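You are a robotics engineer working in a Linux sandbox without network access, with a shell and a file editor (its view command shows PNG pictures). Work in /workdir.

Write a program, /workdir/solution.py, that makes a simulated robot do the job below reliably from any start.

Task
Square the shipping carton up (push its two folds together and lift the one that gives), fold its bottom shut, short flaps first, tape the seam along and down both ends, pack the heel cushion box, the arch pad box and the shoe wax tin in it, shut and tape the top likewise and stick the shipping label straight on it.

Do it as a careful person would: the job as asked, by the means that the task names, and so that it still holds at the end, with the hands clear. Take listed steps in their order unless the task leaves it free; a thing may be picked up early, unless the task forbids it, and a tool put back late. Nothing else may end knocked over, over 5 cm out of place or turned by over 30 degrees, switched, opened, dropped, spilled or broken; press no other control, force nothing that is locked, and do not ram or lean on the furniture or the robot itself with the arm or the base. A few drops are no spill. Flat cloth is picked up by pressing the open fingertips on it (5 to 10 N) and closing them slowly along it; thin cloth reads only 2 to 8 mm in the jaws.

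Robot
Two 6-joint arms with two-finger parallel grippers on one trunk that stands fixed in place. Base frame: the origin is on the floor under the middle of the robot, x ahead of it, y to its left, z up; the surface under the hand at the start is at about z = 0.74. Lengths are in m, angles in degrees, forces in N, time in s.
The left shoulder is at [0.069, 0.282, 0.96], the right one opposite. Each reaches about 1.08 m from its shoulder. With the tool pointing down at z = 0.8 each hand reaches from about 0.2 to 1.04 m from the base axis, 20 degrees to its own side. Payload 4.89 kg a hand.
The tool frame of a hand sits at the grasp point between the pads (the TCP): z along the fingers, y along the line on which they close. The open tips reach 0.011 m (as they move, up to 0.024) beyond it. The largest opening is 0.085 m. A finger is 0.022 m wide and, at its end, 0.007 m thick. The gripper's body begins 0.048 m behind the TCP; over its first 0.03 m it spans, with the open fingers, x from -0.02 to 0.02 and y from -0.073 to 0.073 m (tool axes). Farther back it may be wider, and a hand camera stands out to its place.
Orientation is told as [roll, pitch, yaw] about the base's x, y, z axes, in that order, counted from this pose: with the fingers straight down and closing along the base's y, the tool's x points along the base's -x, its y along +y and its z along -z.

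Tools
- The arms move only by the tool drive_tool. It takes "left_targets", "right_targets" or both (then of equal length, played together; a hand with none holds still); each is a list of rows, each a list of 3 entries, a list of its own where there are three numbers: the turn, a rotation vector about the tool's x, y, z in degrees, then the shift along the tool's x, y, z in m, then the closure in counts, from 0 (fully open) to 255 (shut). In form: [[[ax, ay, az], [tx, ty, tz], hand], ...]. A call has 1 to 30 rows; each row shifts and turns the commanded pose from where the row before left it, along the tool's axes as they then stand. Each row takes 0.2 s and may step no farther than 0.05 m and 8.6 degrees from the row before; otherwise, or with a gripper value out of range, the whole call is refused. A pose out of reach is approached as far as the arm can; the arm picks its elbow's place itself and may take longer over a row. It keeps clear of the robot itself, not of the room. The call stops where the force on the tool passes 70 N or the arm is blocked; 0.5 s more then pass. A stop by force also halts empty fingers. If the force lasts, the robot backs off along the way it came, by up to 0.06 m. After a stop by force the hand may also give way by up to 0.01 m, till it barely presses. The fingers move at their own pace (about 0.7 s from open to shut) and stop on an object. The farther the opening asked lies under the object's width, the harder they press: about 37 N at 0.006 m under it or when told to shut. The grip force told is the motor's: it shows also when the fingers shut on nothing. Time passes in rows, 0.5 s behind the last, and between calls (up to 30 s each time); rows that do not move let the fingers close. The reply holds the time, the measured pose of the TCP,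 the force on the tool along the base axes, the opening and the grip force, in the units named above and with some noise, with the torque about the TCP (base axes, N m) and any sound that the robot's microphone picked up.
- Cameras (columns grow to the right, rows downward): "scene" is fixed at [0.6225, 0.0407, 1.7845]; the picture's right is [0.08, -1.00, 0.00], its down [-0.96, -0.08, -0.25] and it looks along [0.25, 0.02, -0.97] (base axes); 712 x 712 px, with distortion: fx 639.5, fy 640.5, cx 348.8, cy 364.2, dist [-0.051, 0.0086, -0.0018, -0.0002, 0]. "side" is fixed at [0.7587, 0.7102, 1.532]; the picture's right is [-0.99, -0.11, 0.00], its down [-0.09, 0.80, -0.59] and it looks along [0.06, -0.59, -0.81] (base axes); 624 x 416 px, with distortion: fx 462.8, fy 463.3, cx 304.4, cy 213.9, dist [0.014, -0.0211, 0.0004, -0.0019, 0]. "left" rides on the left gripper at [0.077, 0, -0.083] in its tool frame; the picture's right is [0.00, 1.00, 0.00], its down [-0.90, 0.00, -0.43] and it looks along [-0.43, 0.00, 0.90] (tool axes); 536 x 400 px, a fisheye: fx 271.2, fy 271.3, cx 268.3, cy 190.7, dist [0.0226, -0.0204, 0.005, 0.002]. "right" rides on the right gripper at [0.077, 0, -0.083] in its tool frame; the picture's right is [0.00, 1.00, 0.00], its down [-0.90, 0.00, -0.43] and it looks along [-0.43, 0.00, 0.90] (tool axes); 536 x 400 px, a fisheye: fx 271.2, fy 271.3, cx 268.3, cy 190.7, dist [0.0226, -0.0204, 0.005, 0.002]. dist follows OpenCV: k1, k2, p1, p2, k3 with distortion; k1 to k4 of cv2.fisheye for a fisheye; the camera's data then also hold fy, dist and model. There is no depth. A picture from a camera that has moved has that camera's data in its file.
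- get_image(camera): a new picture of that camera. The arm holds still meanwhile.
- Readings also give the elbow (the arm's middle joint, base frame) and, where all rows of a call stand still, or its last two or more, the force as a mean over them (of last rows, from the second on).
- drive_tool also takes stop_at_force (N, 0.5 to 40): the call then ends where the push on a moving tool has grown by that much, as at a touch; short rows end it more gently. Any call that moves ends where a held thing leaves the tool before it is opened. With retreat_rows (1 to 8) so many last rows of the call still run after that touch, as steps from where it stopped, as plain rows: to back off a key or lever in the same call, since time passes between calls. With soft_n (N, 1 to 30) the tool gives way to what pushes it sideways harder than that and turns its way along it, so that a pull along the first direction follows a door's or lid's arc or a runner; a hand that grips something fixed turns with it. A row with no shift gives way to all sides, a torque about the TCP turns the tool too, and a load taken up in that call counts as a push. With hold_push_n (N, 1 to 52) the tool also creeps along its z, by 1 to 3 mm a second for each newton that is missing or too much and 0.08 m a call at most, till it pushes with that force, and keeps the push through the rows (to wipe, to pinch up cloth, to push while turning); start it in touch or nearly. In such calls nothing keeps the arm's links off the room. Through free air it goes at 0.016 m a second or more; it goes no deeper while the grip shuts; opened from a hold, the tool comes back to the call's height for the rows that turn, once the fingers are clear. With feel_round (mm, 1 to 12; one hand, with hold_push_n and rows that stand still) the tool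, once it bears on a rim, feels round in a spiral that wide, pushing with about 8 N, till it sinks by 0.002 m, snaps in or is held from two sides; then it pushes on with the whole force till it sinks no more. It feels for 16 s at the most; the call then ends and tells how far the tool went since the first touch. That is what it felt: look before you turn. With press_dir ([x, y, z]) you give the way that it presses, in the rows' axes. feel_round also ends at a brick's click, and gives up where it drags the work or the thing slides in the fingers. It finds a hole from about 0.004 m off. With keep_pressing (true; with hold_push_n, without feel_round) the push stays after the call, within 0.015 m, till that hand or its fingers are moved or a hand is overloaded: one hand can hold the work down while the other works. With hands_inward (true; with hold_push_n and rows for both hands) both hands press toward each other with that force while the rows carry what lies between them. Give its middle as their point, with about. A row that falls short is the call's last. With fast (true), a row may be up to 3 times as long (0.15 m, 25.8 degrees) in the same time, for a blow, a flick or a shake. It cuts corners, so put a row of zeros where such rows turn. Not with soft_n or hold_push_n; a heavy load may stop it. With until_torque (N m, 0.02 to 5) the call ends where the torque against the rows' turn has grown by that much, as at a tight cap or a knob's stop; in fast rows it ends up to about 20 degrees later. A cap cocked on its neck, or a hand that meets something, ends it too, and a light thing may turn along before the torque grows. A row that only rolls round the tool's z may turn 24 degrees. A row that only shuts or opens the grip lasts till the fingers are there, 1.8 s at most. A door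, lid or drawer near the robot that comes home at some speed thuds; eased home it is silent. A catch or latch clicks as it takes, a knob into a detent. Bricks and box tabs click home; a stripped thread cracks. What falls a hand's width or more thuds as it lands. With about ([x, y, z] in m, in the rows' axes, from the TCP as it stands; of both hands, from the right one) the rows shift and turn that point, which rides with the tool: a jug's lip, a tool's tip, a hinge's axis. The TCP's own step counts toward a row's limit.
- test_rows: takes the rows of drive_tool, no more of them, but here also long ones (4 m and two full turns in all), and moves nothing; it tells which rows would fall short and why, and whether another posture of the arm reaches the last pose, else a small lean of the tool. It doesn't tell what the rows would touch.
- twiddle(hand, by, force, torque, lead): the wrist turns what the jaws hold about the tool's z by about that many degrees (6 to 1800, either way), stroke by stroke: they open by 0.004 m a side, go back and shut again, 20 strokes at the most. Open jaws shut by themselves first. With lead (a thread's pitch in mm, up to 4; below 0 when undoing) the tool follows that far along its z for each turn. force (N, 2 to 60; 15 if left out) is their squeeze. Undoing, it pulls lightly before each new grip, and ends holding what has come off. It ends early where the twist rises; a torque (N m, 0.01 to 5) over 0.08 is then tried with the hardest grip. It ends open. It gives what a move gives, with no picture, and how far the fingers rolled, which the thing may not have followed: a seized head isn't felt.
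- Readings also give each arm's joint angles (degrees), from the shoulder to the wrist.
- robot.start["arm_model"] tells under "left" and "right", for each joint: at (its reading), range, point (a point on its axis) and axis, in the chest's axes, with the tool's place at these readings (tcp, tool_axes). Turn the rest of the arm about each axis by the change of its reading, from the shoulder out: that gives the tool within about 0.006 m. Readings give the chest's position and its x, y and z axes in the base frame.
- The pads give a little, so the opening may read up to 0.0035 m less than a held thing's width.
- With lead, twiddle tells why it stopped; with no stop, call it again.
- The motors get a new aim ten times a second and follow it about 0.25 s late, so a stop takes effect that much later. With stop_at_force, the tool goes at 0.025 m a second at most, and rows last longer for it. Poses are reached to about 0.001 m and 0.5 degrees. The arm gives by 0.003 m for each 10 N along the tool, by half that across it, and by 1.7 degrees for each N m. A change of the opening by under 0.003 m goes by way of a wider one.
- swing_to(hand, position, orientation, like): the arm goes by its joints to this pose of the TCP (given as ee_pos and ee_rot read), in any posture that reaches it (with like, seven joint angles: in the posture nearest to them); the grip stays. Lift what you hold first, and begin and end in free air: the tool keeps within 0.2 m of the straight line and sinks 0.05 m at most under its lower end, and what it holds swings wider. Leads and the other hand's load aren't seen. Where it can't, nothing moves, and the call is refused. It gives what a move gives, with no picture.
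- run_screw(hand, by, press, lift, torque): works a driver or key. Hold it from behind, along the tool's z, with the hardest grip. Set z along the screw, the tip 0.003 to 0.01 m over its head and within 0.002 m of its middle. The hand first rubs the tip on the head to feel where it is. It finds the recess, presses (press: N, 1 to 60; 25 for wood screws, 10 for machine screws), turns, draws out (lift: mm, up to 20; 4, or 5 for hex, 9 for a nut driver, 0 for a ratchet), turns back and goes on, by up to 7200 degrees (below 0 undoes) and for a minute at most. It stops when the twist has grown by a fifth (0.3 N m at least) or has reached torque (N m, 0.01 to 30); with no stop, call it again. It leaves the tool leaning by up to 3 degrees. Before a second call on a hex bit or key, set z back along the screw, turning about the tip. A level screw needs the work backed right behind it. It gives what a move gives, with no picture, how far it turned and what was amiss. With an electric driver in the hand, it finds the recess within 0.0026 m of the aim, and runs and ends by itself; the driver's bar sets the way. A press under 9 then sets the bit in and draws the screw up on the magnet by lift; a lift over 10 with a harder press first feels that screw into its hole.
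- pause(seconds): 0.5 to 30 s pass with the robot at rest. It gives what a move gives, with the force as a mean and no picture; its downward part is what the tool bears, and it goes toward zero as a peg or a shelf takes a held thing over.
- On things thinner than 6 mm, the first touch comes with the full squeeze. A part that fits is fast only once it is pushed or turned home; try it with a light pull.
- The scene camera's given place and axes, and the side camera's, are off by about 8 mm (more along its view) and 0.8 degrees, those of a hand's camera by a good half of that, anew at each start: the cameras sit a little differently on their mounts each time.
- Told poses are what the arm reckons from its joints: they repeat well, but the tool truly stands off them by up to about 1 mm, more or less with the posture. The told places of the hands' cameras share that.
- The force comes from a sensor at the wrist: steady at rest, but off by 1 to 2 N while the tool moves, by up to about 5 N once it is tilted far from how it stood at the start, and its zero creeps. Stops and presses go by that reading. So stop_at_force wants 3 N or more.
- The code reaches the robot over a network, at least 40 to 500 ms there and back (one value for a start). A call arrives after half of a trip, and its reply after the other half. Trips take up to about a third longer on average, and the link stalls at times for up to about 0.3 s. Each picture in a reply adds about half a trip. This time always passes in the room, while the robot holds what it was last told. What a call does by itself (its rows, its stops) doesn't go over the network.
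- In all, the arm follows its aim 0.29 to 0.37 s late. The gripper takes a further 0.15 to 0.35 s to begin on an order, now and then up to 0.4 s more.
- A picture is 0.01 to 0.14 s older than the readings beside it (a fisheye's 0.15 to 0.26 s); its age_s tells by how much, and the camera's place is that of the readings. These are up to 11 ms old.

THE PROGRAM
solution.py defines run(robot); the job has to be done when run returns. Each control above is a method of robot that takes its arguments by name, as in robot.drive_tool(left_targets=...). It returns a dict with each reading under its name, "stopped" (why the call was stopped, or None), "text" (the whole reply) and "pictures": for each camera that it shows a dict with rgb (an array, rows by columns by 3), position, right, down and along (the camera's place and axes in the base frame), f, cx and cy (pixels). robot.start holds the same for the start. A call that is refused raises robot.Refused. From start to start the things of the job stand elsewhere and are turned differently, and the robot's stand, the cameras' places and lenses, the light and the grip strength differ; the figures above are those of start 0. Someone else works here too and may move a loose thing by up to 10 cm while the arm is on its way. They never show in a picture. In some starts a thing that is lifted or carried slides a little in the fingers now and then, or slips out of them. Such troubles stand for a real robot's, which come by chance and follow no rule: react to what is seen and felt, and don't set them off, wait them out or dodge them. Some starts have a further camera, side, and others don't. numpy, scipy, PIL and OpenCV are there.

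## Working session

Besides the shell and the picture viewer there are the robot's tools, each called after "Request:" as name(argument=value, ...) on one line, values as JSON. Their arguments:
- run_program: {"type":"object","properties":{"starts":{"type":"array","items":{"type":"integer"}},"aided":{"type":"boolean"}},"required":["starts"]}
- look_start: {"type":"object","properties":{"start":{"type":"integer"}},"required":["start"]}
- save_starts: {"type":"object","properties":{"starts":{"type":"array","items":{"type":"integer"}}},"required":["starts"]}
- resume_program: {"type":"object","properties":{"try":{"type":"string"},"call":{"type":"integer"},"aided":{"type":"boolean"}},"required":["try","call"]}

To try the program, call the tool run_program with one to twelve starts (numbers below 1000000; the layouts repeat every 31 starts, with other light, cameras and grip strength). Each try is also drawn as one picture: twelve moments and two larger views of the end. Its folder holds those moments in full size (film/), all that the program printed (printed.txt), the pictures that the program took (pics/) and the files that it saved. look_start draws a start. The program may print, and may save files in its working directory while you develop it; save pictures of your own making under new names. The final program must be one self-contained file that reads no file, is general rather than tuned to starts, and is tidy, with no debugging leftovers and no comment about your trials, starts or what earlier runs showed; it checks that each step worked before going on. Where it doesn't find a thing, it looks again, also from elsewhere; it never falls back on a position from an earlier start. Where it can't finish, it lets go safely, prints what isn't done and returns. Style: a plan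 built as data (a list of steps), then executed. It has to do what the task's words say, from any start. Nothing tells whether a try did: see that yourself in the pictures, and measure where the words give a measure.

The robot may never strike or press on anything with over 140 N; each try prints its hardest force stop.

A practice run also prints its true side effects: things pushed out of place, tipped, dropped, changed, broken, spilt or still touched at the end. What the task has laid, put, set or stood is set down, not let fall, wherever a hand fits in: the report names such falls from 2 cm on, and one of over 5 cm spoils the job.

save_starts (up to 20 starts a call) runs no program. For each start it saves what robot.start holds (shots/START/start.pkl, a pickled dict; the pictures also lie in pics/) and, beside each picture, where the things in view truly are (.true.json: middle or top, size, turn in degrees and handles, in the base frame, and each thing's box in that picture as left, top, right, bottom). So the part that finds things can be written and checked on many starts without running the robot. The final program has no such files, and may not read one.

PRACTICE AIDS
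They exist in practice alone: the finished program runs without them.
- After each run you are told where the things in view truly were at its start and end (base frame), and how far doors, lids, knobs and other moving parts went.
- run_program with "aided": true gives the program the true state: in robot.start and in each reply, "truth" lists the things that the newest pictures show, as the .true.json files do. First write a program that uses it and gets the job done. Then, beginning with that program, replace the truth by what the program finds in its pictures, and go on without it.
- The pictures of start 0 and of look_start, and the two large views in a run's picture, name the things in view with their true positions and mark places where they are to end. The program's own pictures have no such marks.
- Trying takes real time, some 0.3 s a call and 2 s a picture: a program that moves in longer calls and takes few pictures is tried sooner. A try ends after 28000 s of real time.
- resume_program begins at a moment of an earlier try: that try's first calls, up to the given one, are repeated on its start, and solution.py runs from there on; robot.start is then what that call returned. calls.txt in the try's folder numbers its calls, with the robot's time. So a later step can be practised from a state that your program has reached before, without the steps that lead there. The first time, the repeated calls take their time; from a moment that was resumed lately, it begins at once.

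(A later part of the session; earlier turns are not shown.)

View /workdir/v/a.png

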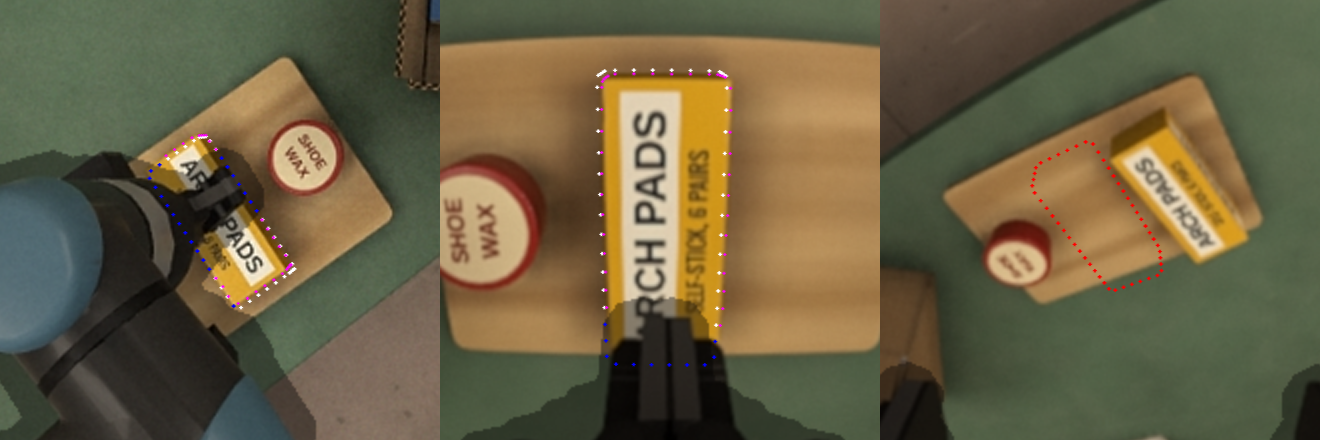

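```bash
cd /workdir && wc -l dev/*.py && cat dev/job.py
```

```text
   450 dev/core.py
   162 dev/dbg.py
    39 dev/dbg_old.py
    19 dev/e1.py
    29 dev/e10.py
    15 dev/e11.py
    25 dev/e12.py
    31 dev/e13.py
    19 dev/e2.py
    28 dev/e3.py
    27 dev/e4.py
    42 dev/e5.py
    34 dev/e6.py
    38 dev/e7.py
    34 dev/e8.py
     7 dev/e9.py
   736 dev/job.py
    47 dev/kin.py
    96 dev/lib0.py
    44 dev/ops.py
    21 dev/s1.py
   178 dev/scene.py
   507 dev/sight.py
    12 dev/tp.py
  2640 total


# -------------------------------------------------------------- hand poses

WORK_X, WORK_YAW = 0.735, 50
ACROSS = yawed(-90) @ DOWN
PARKED = {hand: Pose(vec(0.62, 0.42 * SIDE[hand], 1.08), DOWN, OPEN) for hand in HANDS}
GUN_GRASP = Pose(vec(-0.173, 0.035, 0), frame(vec(sind(10), 0, -cosd(10)), X), 0.0)
GUN_BALLS = np.vstack([balls_along((0, 0, -0.016), (0, 0, 0.016), 0.011),
                       balls_along((-0.16, 0.035, 0), (-0.28, 0.035, 0), 0.016),
                       *(balls_along((-0.025, 0.02, k), (-0.06, 0.04, k), 0.016) for k in (-0.012, 0.012)),
                       np.c_[block(ROLL, (0.08, 0.08, 0.034), form=ROUND)[:, ::2].reshape(-1, 3), np.full(30, 0.014)]])

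# The right wall's angle as the carton opens, the right hand's lean and the push of both hands in N.
OPENING_ARC = ((10, 4, 32), (18, 2, 25), (25, 0, 20), (35, -5, 16), (50, -10, 11), (65, -15, 7))
BESIDE_FOLDS, LEAST_OPENING = (0, 4, -7), 11

# The roller's way: along the seam and over the top face in mm, and the gun's steepness.
TAPE_UP_WALL = ((-117, -31, 100), (-117, -20, 100))
TAPE_ONTO_TOP = ((-117, -5, 100), (-124, 2, 99), (-124, 9, 97), (-117, 14, 93), (-107, 15, 88), (-105, 7, 85), (-80, 6, 83))
TAPE_FIRST_HALF = ((-50, 6, 80), (-20, 6, 75))
TAPE_SECOND_HALF = ((30, 5, 55), (80, 4.5, 34), (95, 5, 8), (110, 4.5, 2))
TAPE_ROUND_EDGE = ((117, 11, 0), (127, 7, 0), (130, -2, 0), (122, -7, 0), (122, -14, 0))
TAPE_START, TAPE_END, TAPE_BASE = (-122, -44, 100), (122, -42, 0), 0.0012

# The label's pinched end as it is laid: angle and distance from its far edge, and the hand's pitch.
LABEL_ARC = ((55, 0.135, 30), (51, 0.12, 30), (45, 0.119, 28), (32, 0.12, 28), (20, 0.121, 28), (12, 0.121, 28),
             (7, 0.119, 28))
LABEL_PINCH, LABEL_EDGE = 0.016, vec(-LABEL_LENGTH / 2, 0.038, TAPE_BASE)
LABEL_PEEL = (0, 0.01), (0.001, 0.02), (0.005, 0.04), (0.012, 0.06), (0.02, 0.09), (0.02, 0.13)


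def touch_pose(point, normal, R, o=0.0):
    """The fingertips just touch the plane through a point, from the side that its normal faces."""
    return Pose.tip(point + normal * (0.011 * abs(R[:, 0] @ normal) + (0.007 + o / 2) * abs(R[:, 1] @ normal)), R, o)


def leaning(lean, camera):
    """Axes of a hand that points down, its wrist leaning toward a level vector by its length in degrees."""
    angle = np.linalg.norm(lean)
    return frame(-Z * cosd(angle) - lean * (sind(angle) / max(angle, 1e-9)), camera)


def flap_pose(hinge, out, angle, radius, R, o=0.0, away=0.0):
    """The fingertips on the outside of a flap that is folded inward by an angle."""
    along, normal = Z * cosd(angle) - out * sind(angle), out * cosd(angle) + Z * sind(angle)
    return touch_pose(hinge + along * radius + normal * (BOARD + away), normal, R, o)


def wall_pose(hand, splay, pitch, flip, raised, away):
    """Both fingertips against an end wall, as seen from the middle of the carton."""
    out = Y * SIDE[hand]
    R = frame(vec(cosd(pitch), 0, -sind(pitch)) * cosd(splay) - out * sind(splay), out * flip)
    return Pose.tip(out * (HALF_LENGTH + away) + R[:, 0] * flip * 0.011 + raised, R, 0.05)


def fold_poses(angle, lean, push, pitch=0):
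    """The hands at the two folds of the lying carton, as seen from the middle of its lowest wall."""
    R = rot(X, lean) @ rot(Y, -pitch) @ ACROSS
    fold = vec(0, -LENGTH / 2 - WIDTH * cosd(angle), BOARD + WIDTH * sind(angle))
    overlap = 0.006 * (angle > 0) + 0.026 * sind(pitch)
    return {'left': Pose.tip(vec(0, LENGTH / 2 + 0.013 - push * SIDE_GIVE, 0.0015), ACROSS, 0.052),
            'right': Pose.tip(fold - R[:, 0] * (0.013 - push * SIDE_GIVE) + R[:, 2] * overlap, R, 0.052)}


def bending_pose(angle, lean, pitch, away=0.0):
    """The right fingertips against the right wall of the lying carton."""
    along, out = vec(0, -cosd(angle), sind(angle)), vec(0, -sind(angle), -cosd(angle))
    R = rot(X, lean * ramp(angle, 90, 125)) @ rot(Y, -pitch) @ ACROSS
    tip = along * WIDTH - Y * 0.014 - Z * 0.02 if angle < 90 else along * 0.16 + out * 0.003 - R[:, 0] * 0.011
    return Pose.tip(vec(0, -LENGTH / 2 - away, 0.003) + tip, R)


def roller_pose(along, up, steepness):
    """The hand that holds the gun's roller at a place given in mm, as seen from the middle of the seam."""
    nose = -vec(cosd(steepness), 0, sind(steepness))
    return GUN_GRASP.placed(vec(along / 1000, 0, up / 1000 + TAPE_BASE), np.column_stack([nose, np.cross(Y, nose), Y]))


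def pinch_pose(point, ahead, pitch, o=0.0):
    """One finger under a sheet and one over it."""
    return Pose.tip(point, frame(ahead * cosd(pitch) - Z * sind(pitch), np.cross(ahead, Z))).opened(o)


def laying_pose(angle, distance, pitch):
    """The hand that lays the label, as seen from the middle of the seam."""
    return pinch_pose(LABEL_EDGE + vec(cosd(angle), 0, sind(angle)) * distance, -X, pitch)


def at(origin, Q, station):
    return {hand: pose.placed(origin, Q) for hand, pose in station.items()}


# --------------------------------------------------------------------- job

class Job:
    """The steps of the job. Each one looks, acts, and checks what it did."""

    def __init__(self, robot):
        self.rig = Rig(robot)
        self.bench = Bench(self.rig)
        self.carton = self.bench.carton
        self.held = dict.fromkeys(HANDS)
        self.homes = {}

    def survey(self):
        self.bench.survey()

    def room_at(self, balls, place):
        moved = moved_balls(balls, vec(place[0], place[1], TABLE), yawed(place[2]))
        return self.rig.room_gap(moved, ('bench', 'carton'))

    # ---- squaring up

    def sliding_way(self):
        """Places through which the flat carton slides to where the hands have room at its folds; none if they have."""
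        start = self.carton.place[:3]
        corners = block(Z * 0.004, (2 * (LONG_HINGE + FLAP), LENGTH + WIDTH + BOARD, 0))[0]
        rim = np.vstack([balls_along(a, b, 0.002) for a, b in zip(corners, np.roll(corners, 1, 0))])
        hands = np.vstack([moved_balls(hand_balls(pose.o), pose.p + Y * WIDTH / 2, pose.R)
                           for pose in fold_poses(*BESIDE_FOLDS).values()])
        needed = np.vstack([rim, hands[hands[:, 2] < 0.12]])
        if 0.735 < start[0] < 0.81 and abs(start[2]) < 10 and self.room_at(needed, start) > 0.008:
            return []

        def merit(place):
            return (min(self.room_at(needed, place), 0.018) - 0.05 * abs(place[0] - 0.75) - 0.0002 * abs(place[2])
                    - 0.02 * abs(place[1] - 0.04))

        goal = vec(*max(product(np.arange(0.75, 0.812, 0.015), start[1] + np.arange(-0.1, 0.1, 0.004), (-7, 0, 7)), key=merit))
        nudges = np.array(list(product((0, -0.004, 0.004, -0.008, 0.008), (0, -0.004, 0.004, -0.008, 0.008), [0])))
        way = [start]
        for left in range(max(4, int(abs(goal[2] - start[2]) / 3)) + 2, 1, -1):
            ahead = way[-1] + (goal - way[-1]) / left
            way.append(ahead + max(nudges, key=lambda n: min(self.room_at(rim, ahead + n), 0.008) - 0.1 * np.abs(n).sum()))
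        return way[1:] + [goal]

    def make_room(self):
        """Slides the flat carton, under the fingertips, to where both folds can be reached."""
        rig, carton, way = self.rig, self.carton, self.sliding_way()

        def press(place, height, spots):
            return at(vec(place[0], place[1], TABLE + height), yawed(place[2]),
                      {h: Pose.tip(vec(-spots[1], spots[0] * SIDE[h], 0), ACROSS, 0.052) for h in HANDS})

        if not way or carton.shear > LEAST_OPENING:
            return
        spots = rig.choose([(0.15, 0), (0.15, 0.05), (0.15, 0.09), (0.12, 0.09), (0.1, 0.1)],
                           lambda spots: [press(place, 0.1, spots) for place in (carton.place, way[-1])])
        self.bench.approach(carton, press(carton.place, 0.1, spots))
        way = self.sliding_way() or way[-1:]
        rig.move(press(carton.place, 0.025, spots))
        rig.move(*(press(place, 0.004, spots) for place in (carton.place, carton.place, *way)), step=0.01, turn=3)
        rig.move(press(way[-1], 0.02, spots), press(way[-1], 0.1, spots))
        carton.place[:3] = way[-1]
        self.bench.find(carton)
        require(not self.sliding_way() or carton.is_near(way[-1], 0.008, 3), 'the carton did not slide along')

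    def open_up(self):
        """Pushes the two folds together and lifts the one that gives."""
        rig, carton, along = self.rig, self.carton, dict.fromkeys(HANDS, 0.0)

        def folds(angle, lean, push, pitch=0, shift=0.0, up=0.0):
            poses = fold_poses(angle, lean, push, pitch)
            return at(carton.front(), carton.axes(), {h: poses[h] + vec(along[h], -shift, up) for h in HANDS})

        def room(hand, offset):
            pose = folds(*BESIDE_FOLDS)[hand] + carton.axes()[:, 0] * offset
            return min(rig.leeway([{hand: pose}], ['carton', 'bench']), 0.005)

        def arc(pitch, shift):
            return [folds(*way, pitch * ramp(way[0], 18, 50), shift * ramp(way[0], 25, 50)) for way in OPENING_ARC]

        if carton.shear > LEAST_OPENING:
            return
        along.update({h: max((0, 0.012, -0.012, 0.024, -0.024), key=lambda offset: room(h, offset)) for h in HANDS})
        self.bench.approach(carton, folds(*BESIDE_FOLDS, up=0.11))
        pitch, shift = rig.choose(product((0, 10, 20, 30), (0, 0.025)), lambda option: arc(*option)[3:],
                                  ['carton', 'bench', 'order board', *self.bench.goods], 0.01)
        rig.move(folds(*BESIDE_FOLDS, up=0.02))
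        lifted = folds(0, 4, 10)
        lifted['right'] += carton.axes() @ vec(0, 0.001, 0.03)
        carton.opened = True
        rig.move(folds(*BESIDE_FOLDS), folds(0, 4, 9), lifted, step=0.007)
        rig.move(arc(pitch, shift)[0], step=0.003, dwell=2)
        rig.move(*arc(pitch, shift)[1:], step=0.012)
        rig.pause(3)
        rig.move(folds(50, -10, 0, pitch, shift), folds(35, -5, -5, pitch, shift), folds(22, 0, -8, pitch, shift, 0.03), step=0.02)
        carton.place[:2] -= shift * carton.axes()[:2, 1]
        carton.place = carton.sheared(17)
        self.bench.find(carton)
        require(carton.shear > LEAST_OPENING, 'the carton did not open')

    def set_square(self):
        """Holds the carton by a flap and bends its walls past square, so that they spring back to it."""
        rig, carton = self.rig, self.carton
        R = rot(Y, -55) @ DOWN

        def pin(back, up):
            return at(carton.front(), carton.axes(), {'left': touch_pose(vec(-0.124 - back, -0.026, BOARD + up), Z, R)})

        def bend(angle, slant, away=0.0, up=0.0):
            return at(carton.front() + Z * up, carton.axes(), {'right': bending_pose(angle, *slant, away)})

        start = carton.shear
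        slant = rig.choose(product((0, 15, 30), (15, 25, 35)),
                           lambda slant: [{**pin(0, 0.02), **bend(a, slant)} for a in (60, 90, 110, 131)], ['carton'])
        self.bench.approach(carton, {**pin(0.06, 0.04), **bend(start, slant, 0.008, 0.07)}, margin=0.02)
        rig.move({**pin(0.025, 0.01), **bend(start, slant, 0.008, 0.03)}, {**pin(0, 0.005), **bend(start, slant, 0.005)},
                 step=0.03)
        rig.move(pin(0, -0.0045), step=0.005, dwell=1)
        rig.move(*(bend(angle, slant) for angle in np.linspace(start, 131, 10)), step=0.035)
        rig.pause(8)
        rig.move(*(bend(angle, slant) for angle in (120, 105, 90, 75)), bend(65, slant, 0.02), step=0.035)
        rig.move({**pin(0, 0.012), **bend(65, slant, 0.03, 0.03)}, pin(0.06, 0.04))
        carton.place = carton.sheared(80)
        self.bench.find(carton)
        require(carton.shear > 72, 'the carton does not stay square')

    # ---- turning the carton

    def work_place(self):
        """The place on the bench with the most room round the standing carton."""
        probe = np.array([[0, 0, 0.04, 0], [0.05, 0, 0.04, 0]])
        y = max(np.arange(-0.08, 0.16, 0.005),
                key=lambda y: min(self.room_at(probe, (WORK_X, y, 0)), 0.225) - 0.1 * abs(y - 0.04))
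        return vec(WORK_X, y)

    def carry(self, tipped, yaw):
        """Takes the carton between both hands and sets it down at the work place, tipped and turned."""
        rig, carton = self.rig, self.carton
        tip, goal = tipped - carton.tipped, np.r_[self.work_place(), yaw]

        def way():
            corners = all_corners(carton.shape(90, *carton.place[4:])) - Z * carton.height(90, carton.tipped)
            frames = []
            for share, lift in [(0, 0)] + [(f, 0.014) for f in np.linspace(0, 1, 13)] + [(1, -0.0015)]:
                x, y, turn = carton.place[:3] + (goal - carton.place[:3]) * share
                Q = yawed(turn) @ rot(Y, tip * share)
                frames.append((vec(x, y, TABLE + lift - (corners @ Q[2]).min()), Q))
            return frames

        def hold(frame, away, grips):
            return at(*frame, {h: wall_pose(h, *grip, away) for h, grip in grips.items()})

        def stations(grips):
            return [hold(frames[0], 0.03, grips), hold(frames[-1], 0.025, grips)] + [hold(f, 0, grips) for f in frames[::2]]

        if not tip and carton.is_near(goal, 0.035, 9):
            return
        frames, grips, raised = way(), {}, rot(Y, -tip) @ Z * 0.012 * (tipped == TOP_UP)
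        options = list(product((45, 35, 55, 28, 65), (45, 55, 35, 65, 25) if tip else (60, 75, 45, 90), (1, -1), [raised]))
        for hand in HANDS:
            grips[hand] = rig.choose(options, lambda grip: stations({**grips, hand: grip}), ['carton'])
        self.bench.approach(carton, hold(frames[0], 0.03, grips))
        frames = way()
        rig.move(hold(frames[0], -0.005, grips), step=0.01, dwell=1)
        carton.elsewhere = [carton.place]
        carton.place = np.r_[goal, carton.shear if carton.bottom_shut else 90, FLAPS_OPEN if tip else carton.flaps, tipped]
        rig.move(*(hold(frame, -0.005, grips) for frame in frames[1:-1]), dwell=1)
        rig.move(hold(frames[-1], -0.005, grips), hold(frames[-1], 0.025, grips), step=0.007)
        views = self.bench.find(carton)
        require(carton.tipped == tipped and carton.is_near(goal, 0.035, 9), 'the carton did not go along')
        if tipped == BOTTOM_UP and carton.flaps.max() < 20:
            self.bench.calibrate(views)

    def keep_in_place(self):
        """Brings the carton back if it has left the work place."""
        self.carry(self.carton.tipped, WORK_YAW)

    # ---- flaps

    def fold_short_flaps(self, angle):
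        """Bends both short flaps past flat, so that they stay down."""
< truncated lines 301-469 >
...2.5

        self.keep_in_place()
        self.take_gun()
        self.bench.approach(carton, hold(0.11, OPEN))
        origin, Q = carton.top()
        rig.move(hold(0.06, OPEN), hold(0.004, 0.065), hold(-0.009, 0.065), step=0.014)
        carton.flaps[:] = FLAPS_SHUT
        self.bench.map_room()

        rig.travel(roller(TAPE_START - X * 25))
        self.check_hold('right')
        roll([TAPE_START - X * 12], 0.012)
        idle_force, idle_torque, reach, push = rig.force('right'), rig.torque('right'), -4.0, 0.0
        rig.sounds, shut, walls = '', rig.opening('right'), []
        while push < 6 - 1.5 * rig.heard('rip') and rig.opening('right') < shut + 0.001 - 0.0006 * rig.heard('rip'):
            reach += np.clip((5.7 - push) * 1.2, 1, 4)
            require(reach < 24, 'the roller does not meet the carton')
            roll([TAPE_START + X * reach], 0.006)
            push = (rig.torque('right') - idle_torque) @ Q[:, 1] / 0.164
            walls += [reach - push * 1.2] * bool(push > 3)
        offset[0] = min(walls, default=reach - push * 1.2)
        lay(TAPE_UP_WALL, 0.008)
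        require(rig.heard('rip'), 'the tape did not take hold')
        lay(TAPE_ONTO_TOP, 0.008)
        offset[1] = np.clip(((rig.force('right') - idle_force)[2] - 10) * 0.35, -4, 4)
        lay(TAPE_FIRST_HALF, 0.012)

        rest = [roller(way_point) for way_point in TAPE_FIRST_HALF[-1:] + TAPE_SECOND_HALF + (TAPE_END,)]
        spot = rig.choose(product((0, -0.03, 0.03), (15, 25, 35)),
                          lambda spot: [{**steady(0, *spot), **station} for station in rest], ['carton'])
        rig.move({'left': rig.aim['left'].back(0.04).opened(OPEN) + Q[:, 0] * 0.02})
        rig.travel(steady(0.03, *spot), margin=0.015)
        free_force = rig.force('left')
        rig.move(steady(-0.005, *spot), step=0.012, dwell=2)
        rig.bear_down('left', 20, free_force)

        lay(TAPE_SECOND_HALF, 0.012)
        offset[:2] = offset[0] + offset[1], 0
        lay(TAPE_ROUND_EDGE, 0.005)
        for _ in range(5):
            if lean_on_end(5.5):
                break
            lay(TAPE_ROUND_EDGE[-1:], 0.005)
        roll([TAPE_END], 0.008)
        for steepness in (40, 48, 52, 55, 58, 61, 65, 70):
            lean_on_end(5.5 if steepness < 50 else 7)
            roll([TAPE_END + Z * steepness], 0.008)
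            if rig.heard('snap'):
                break
        rig.move(roller(TAPE_END + vec(30, 0, steepness)), steady(0.05, *spot), step=0.015)

    def check_tape(self):
        """Looks for flaps that stay shut, and for the strip along the seam and on both end walls."""
        bench, carton, views = self.bench, self.carton, []
        azimuths = {'left': (140, 120, 160), 'right': (300, 285, 270)}
        spots = [(vec(along, 0, 0), Z) for along in np.linspace(-0.1, 0.1, 7)]
        spots += [(vec(end * HALF_LENGTH, 0, -depth), X * end) for end in (-1, 1) for depth in (0.012, 0.025)]

        def is_taped(spot, normal):
            origin, Q = carton.top()
            points = origin + (spot + np.outer((-0.055, -0.008, 0.008, 0.055), Y)) @ Q.T
            contrasts = [view.tape_contrast(points, Q @ normal) for view in views]
            return max((c for c in contrasts if c is not None), default=1) > 0.12

        for turn in range(3):
            self.rig.travel(bench.viewpoints(carton.top()[0], HANDS, turn, azimuths, 0.26, 0.2))
            views = bench.shoot('scene', *HANDS) + views
            if not bench.locate(carton, views[:3]):
                views = bench.find(carton)
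            bench.map_room()
            require(carton.flaps[1] > 80, 'the flaps do not stay shut')
            spots = [spot for spot in spots if not is_taped(*spot)]
            if not spots:
                carton.bottom_shut = True
                return
        raise Failure('the tape does not cover the seam')

    # ---- packing

    def ease_away(self, article, grasps):
        """Slides an article, under the fingertips, away from a neighbour that leaves them no room beside it."""
        rig, poses = self.rig, [grasp.placed(article.foot(), article.axes()) for grasp in grasps]

        def room(shift):
            hands = [moved_balls(hand_balls(article.size[1] + 0.01), pose.p + shift, pose.R) for pose in poses]
            return min(max(rig.room_gap(balls, [article.name, 'order board', 'bench']) for balls in hands), 0.005)

        def press(R, shift, up):
            return {'left': Pose.tip(article.foot() + shift + Z * (article.place[3] + article.size[2] + up), R)}

        if room(0) > 0:
            return
        shift = max((article.axes()[:, 1] * across for across in (0.01, -0.01, 0.015, -0.015, 0.021, -0.021)), key=room)
        R = rig.choose([pose.R for pose in poses], lambda R: [press(R, 0, up) for up in (0.02, 0.08)])
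        self.bench.approach(article, press(R, 0, 0.08))
        rig.move(press(R, 0, 0.008), press(R, 0, -0.003), step=0.012, dwell=1)
        rig.move(press(R, shift, -0.003), press(R, shift, 0.008), step=0.004)
        rig.move(press(R, shift, 0.08))
        article.place[:2] += shift[:2]
        self.bench.find(article)

    def pack(self, name, along, across, inset, camera, lean):
        """Sets an article on the carton's floor, at a place given from its middle; it goes in clear of the wall."""
        rig, bench, carton, article = self.rig, self.bench, self.carton, self.bench.goods[name]
        width, grasp = article.size[1], Pose(Z * 0.028, leaning(-Y * lean, Y * camera), 0.0)
        turns = range(0, 360, 15) if isinstance(article, Tin) else (90, 270)
        corners = all_corners(article.shape(article.place[3]))

        def stowed(inset=0.0, up=0.0):
            return (grasp + vec(along, across + inset, 2 * BOARD + up)).placed(carton.foot(), carton.top()[1])

        if bench.is_packed(article):
            bench.things.remove(article)
            return bench.map_room()
        self.keep_in_place()
        grasps = sorted((grasp.placed(Z * article.place[3], yawed(turn)) for turn in turns),
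                        key=lambda option: np.linalg.norm(turn_between(article.axes() @ option.R, stowed().R)))
        self.ease_away(article, grasps)
        self.take('left', article, grasps, width, np.c_[corners, np.full(len(corners), 0.002)])
        bench.approach(carton, {'left': stowed(inset, 0.215)})
        self.check_hold('left')
        way = stowed(inset, 0.21), stowed(inset, 0.05), stowed(inset, 0.05), stowed(0, 0.048)
        lowered = rig.move(*({'left': self.held['left'].carrying(pose)} for pose in way), step=0.025, dwell=1, stop_at_force=20)
        require(lowered, 'something is in the way')
        self.set_down('left', stowed().opened(width + 0.012))
        rig.move({'left': rig.aim['left'] + Z * 0.05}, {'left': stowed(inset / 2, 0.22).opened(width + 0.012)}, step=0.035)

    # ---- labelling

    def label_poses(self):
        """The left hand looks on while the right one holds the label over the carton."""
        watch = self.bench.viewpoints(self.carton.top()[0], ['left'], 0, {'left': (60, 80, 40)}, 0.24, 0.17)
        return {**watch, 'right': laying_pose(60, 0.16, 30).placed(*self.carton.top())}

    def peel_label(self):
        """Pinches the label's free end and peels it off the feeder."""
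        rig, bench, feeder = self.rig, self.bench, self.bench.feeder

        def peel(ahead, up, o=0.0, pitch=20):
            point = vec(LABEL_PINCH - LABEL_LENGTH / 2 + ahead, 0, FEEDER_HEIGHT + 0.0005 + up)
            return {'right': pinch_pose(point, X, pitch, o).placed(feeder.foot(), feeder.axes())}

        if feeder not in bench.settled:
            self.keep_in_place()
            bench.approach(feeder, peel(-0.045, 0.002, 0.03, 27), margin=0.015)
            rig.move(peel(0, 0.002, 0.03), step=0.015)
            rig.move(peel(0, 0.006), dwell=4, may_stop=True)
            rig.move(*(peel(*way) for way in LABEL_PEEL), step=0.012)
            rig.load['right'] = balls_along((0, 0, 0.07), (0, 0, 0.1), 0.05)
            bench.settled.append(feeder)
        rig.travel(self.label_poses())
        if refine(feeder, feeder.place, bench.shoot('scene'), bench.others(feeder)).share > 0.7:
            rig.load['right'] = None
            bench.settled.remove(feeder)
            raise Failure('the label is still on the feeder')

    def lay_label(self):
        """Lays the label along one top flap, from its far edge on, and presses it down."""
        rig, carton = self.rig, self.carton

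        def press(along, height, lean):
            return {'left': touch_pose(LABEL_EDGE + vec(along, 0, height), Z, leaning(lean, -X), 0.05).placed(*carton.top())}

        def dabs(*spots):
            return [press(along, height, lean) for along in spots for height in (0.01, -0.004, -0.004, 0.01)]

        if rig.load['right'] is None:
            return
        self.bench.approach(carton, self.label_poses())
        rig.load['right'] = None
        rig.move(*({'right': laying_pose(*way).placed(*carton.top())} for way in LABEL_ARC), step=0.009)
        lean = rig.choose([vec(along, across, 0) for across in (-8, 0, 8, 16) for along in (-8, 0)],
                          lambda lean: [{**press(along, 0.03, lean), 'right': rig.aim['right']} for along in (0.023, 0.06)],
                          ['carton'], 0.012)
        rig.travel(press(0.023, 0.03, lean), margin=0.015)
        rig.move(*dabs(0.023, 0.06)[:-1], step=0.012)
        loose = rig.aim['right'].opened(0.008) + Z * 0.001
        rig.move({'right': loose}, dwell=3, may_stop=True)
        rig.move({'right': loose.back(0.04)}, {'right': loose.back(0.08) + Z * 0.03}, step=0.008)
        rig.move(press(0.06, 0.01, lean), *dabs(0.095, 0.122), press(0.122, 0.06, lean), step=0.012)

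    def check_label(self):
        bench, carton = self.bench, self.carton
        views = bench.find(carton)
        origin, Q = carton.top()
        label = Label('label', *(origin + Q[:, 1] * LABEL_EDGE[1])[:2], carton.place[2] + 90, origin[2] - TABLE + 0.001)
        require(bench.locate(label, views), 'the label is not on the carton')
        require(abs(wrap(label.place[2] - carton.place[2], 90)) < 5, 'the label is not straight')

    # ---- ending, and mending what went wrong

    def withdraw(self):
        self.rig.travel(PARKED)

    def free_hands(self):
        """Takes the hands off whatever they touch, notes what they have lost and puts back what they hold."""
        rig, bench, retreats = self.rig, self.bench, {}
        rig.pause()
        for hand, held in self.held.items():
            if held and not self.is_holding(hand):
                pose, place = self.homes[held.thing]
                held.thing.elsewhere = [held.thing.place]
                held.thing.place = np.r_[place[:2] + (rig.aim[hand].p - pose.p)[:2], place[2:]]
                self.held[hand] = rig.load[hand] = None
                bench.things.append(held.thing)
                bench.missing.append(held.thing)
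            if rig.room_gap(rig.body(hand), ['back']) < 0.02:
                aim = rig.aim[hand] if rig.load[hand] is not None else rig.aim[hand].opened(max(rig.aim[hand].o, 0.01))
                retreats[hand] = max(aim.back(0.04) + Z * 0.02, aim + Z * 0.05, key=lambda pose: min(slack(joints(hand, pose)), 0))
        if retreats:
            rig.move(retreats, step=0.015, may_stop=True)
        for hand in HANDS:
            if self.held[hand]:
                self.put_back(hand)

    def recover(self):
        """After a step has failed, frees the hands and looks anew, from other sides."""
        bench = self.bench
        bench.side += 1
        self.free_hands()
        if bench.surveyed:
            for thing in dict.fromkeys(bench.missing + [self.carton]):
                bench.find(thing)
                bench.missing = [other for other in bench.missing if other is not thing]

    def let_go(self):
        """Sets down, right where it is, whatever could not be put back."""
        rig = self.rig
        for hand in HANDS:
            if rig.load[hand] is not None:
                rig.move({hand: rig.aim[hand] + Z * (TABLE - rig.aim[hand].p[2])}, stop_at_force=4)
                rig.load[hand] = None
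                rig.grip(**{hand: OPEN})
                rig.move({hand: rig.aim[hand] + Z * 0.1}, may_stop=True)


# A step that fails is tried again, after going back by so many steps.
Step = namedtuple('Step', 'title action arguments back tries', defaults=((), 0, 6))

PLAN = [
    Step('find the things on the bench', Job.survey),
    Step('make room at the folds of the carton', Job.make_room),
    Step('push the folds together and lift one', Job.open_up, back=1),
    Step('set the carton square', Job.set_square),
    Step('stand it bottom up', Job.carry, (BOTTOM_UP, 0)),
    Step('turn its bottom seam to the gun', Job.carry, (BOTTOM_UP, WORK_YAW)),
    Step('fold the short bottom flaps', Job.fold_short_flaps, (125,)),
    Step('fold the long bottom flaps', Job.fold_long_flaps),
    Step('tape the bottom', Job.tape),
    Step('put the gun back', Job.return_gun),
    Step('check the bottom tape', Job.check_tape, back=2, tries=4),
    Step('lay the carton on its side', Job.carry, (TURNED, 0)),
    Step('stand it top up', Job.carry, (TOP_UP, 0)),
    Step('turn its top seam to the gun', Job.carry, (TOP_UP, WORK_YAW)),
    Step('pack the heel cushion box', Job.pack, ('heel cushion box', 0.036, -0.033, 0.009, 1, 3)),
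    Step('pack the arch pad box', Job.pack, ('arch pad box', -0.036, -0.022, 0, 1, 4)),
    Step('pack the shoe wax tin', Job.pack, ('shoe wax tin', 0.036, 0.057, -0.012, -1, 12)),
    Step('fold the short top flaps', Job.fold_short_flaps, (120,)),
    Step('fold the long top flaps', Job.fold_long_flaps),
    Step('tape the top', Job.tape),
    Step('put the gun back', Job.return_gun),
    Step('check the top tape', Job.check_tape, back=2, tries=4),
    Step('peel the label off the feeder', Job.peel_label),
    Step('stick the label on', Job.lay_label),
    Step('check the label', Job.check_label, tries=2),
    Step('take the hands away', Job.withdraw),
]


def run(robot):
    job, troubles = Job(robot), (Failure, ValueError, robot.Refused)
    number, failures, upset = 0, Counter(), False
    while number < len(PLAN):
        step = PLAN[number]
        try:
            if upset:
                job.recover()
                upset = False
            step.action(job, *step.arguments)
            number += 1
        except troubles as trouble:
            print('Trouble while trying to %s: %s.' % (step.title, trouble))
            failures[number] += 1
            if failures[number] >= step.tries:
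                break
            number, upset = number - step.back * (not upset), True
    else:
        print('The carton is packed, taped and labelled.')
        return
    for action in (job.free_hands, job.let_go, job.withdraw):
        with suppress(*troubles):
            action()
    print('Not done: %s.' % '; '.join(step.title for step in PLAN[number:]))
```

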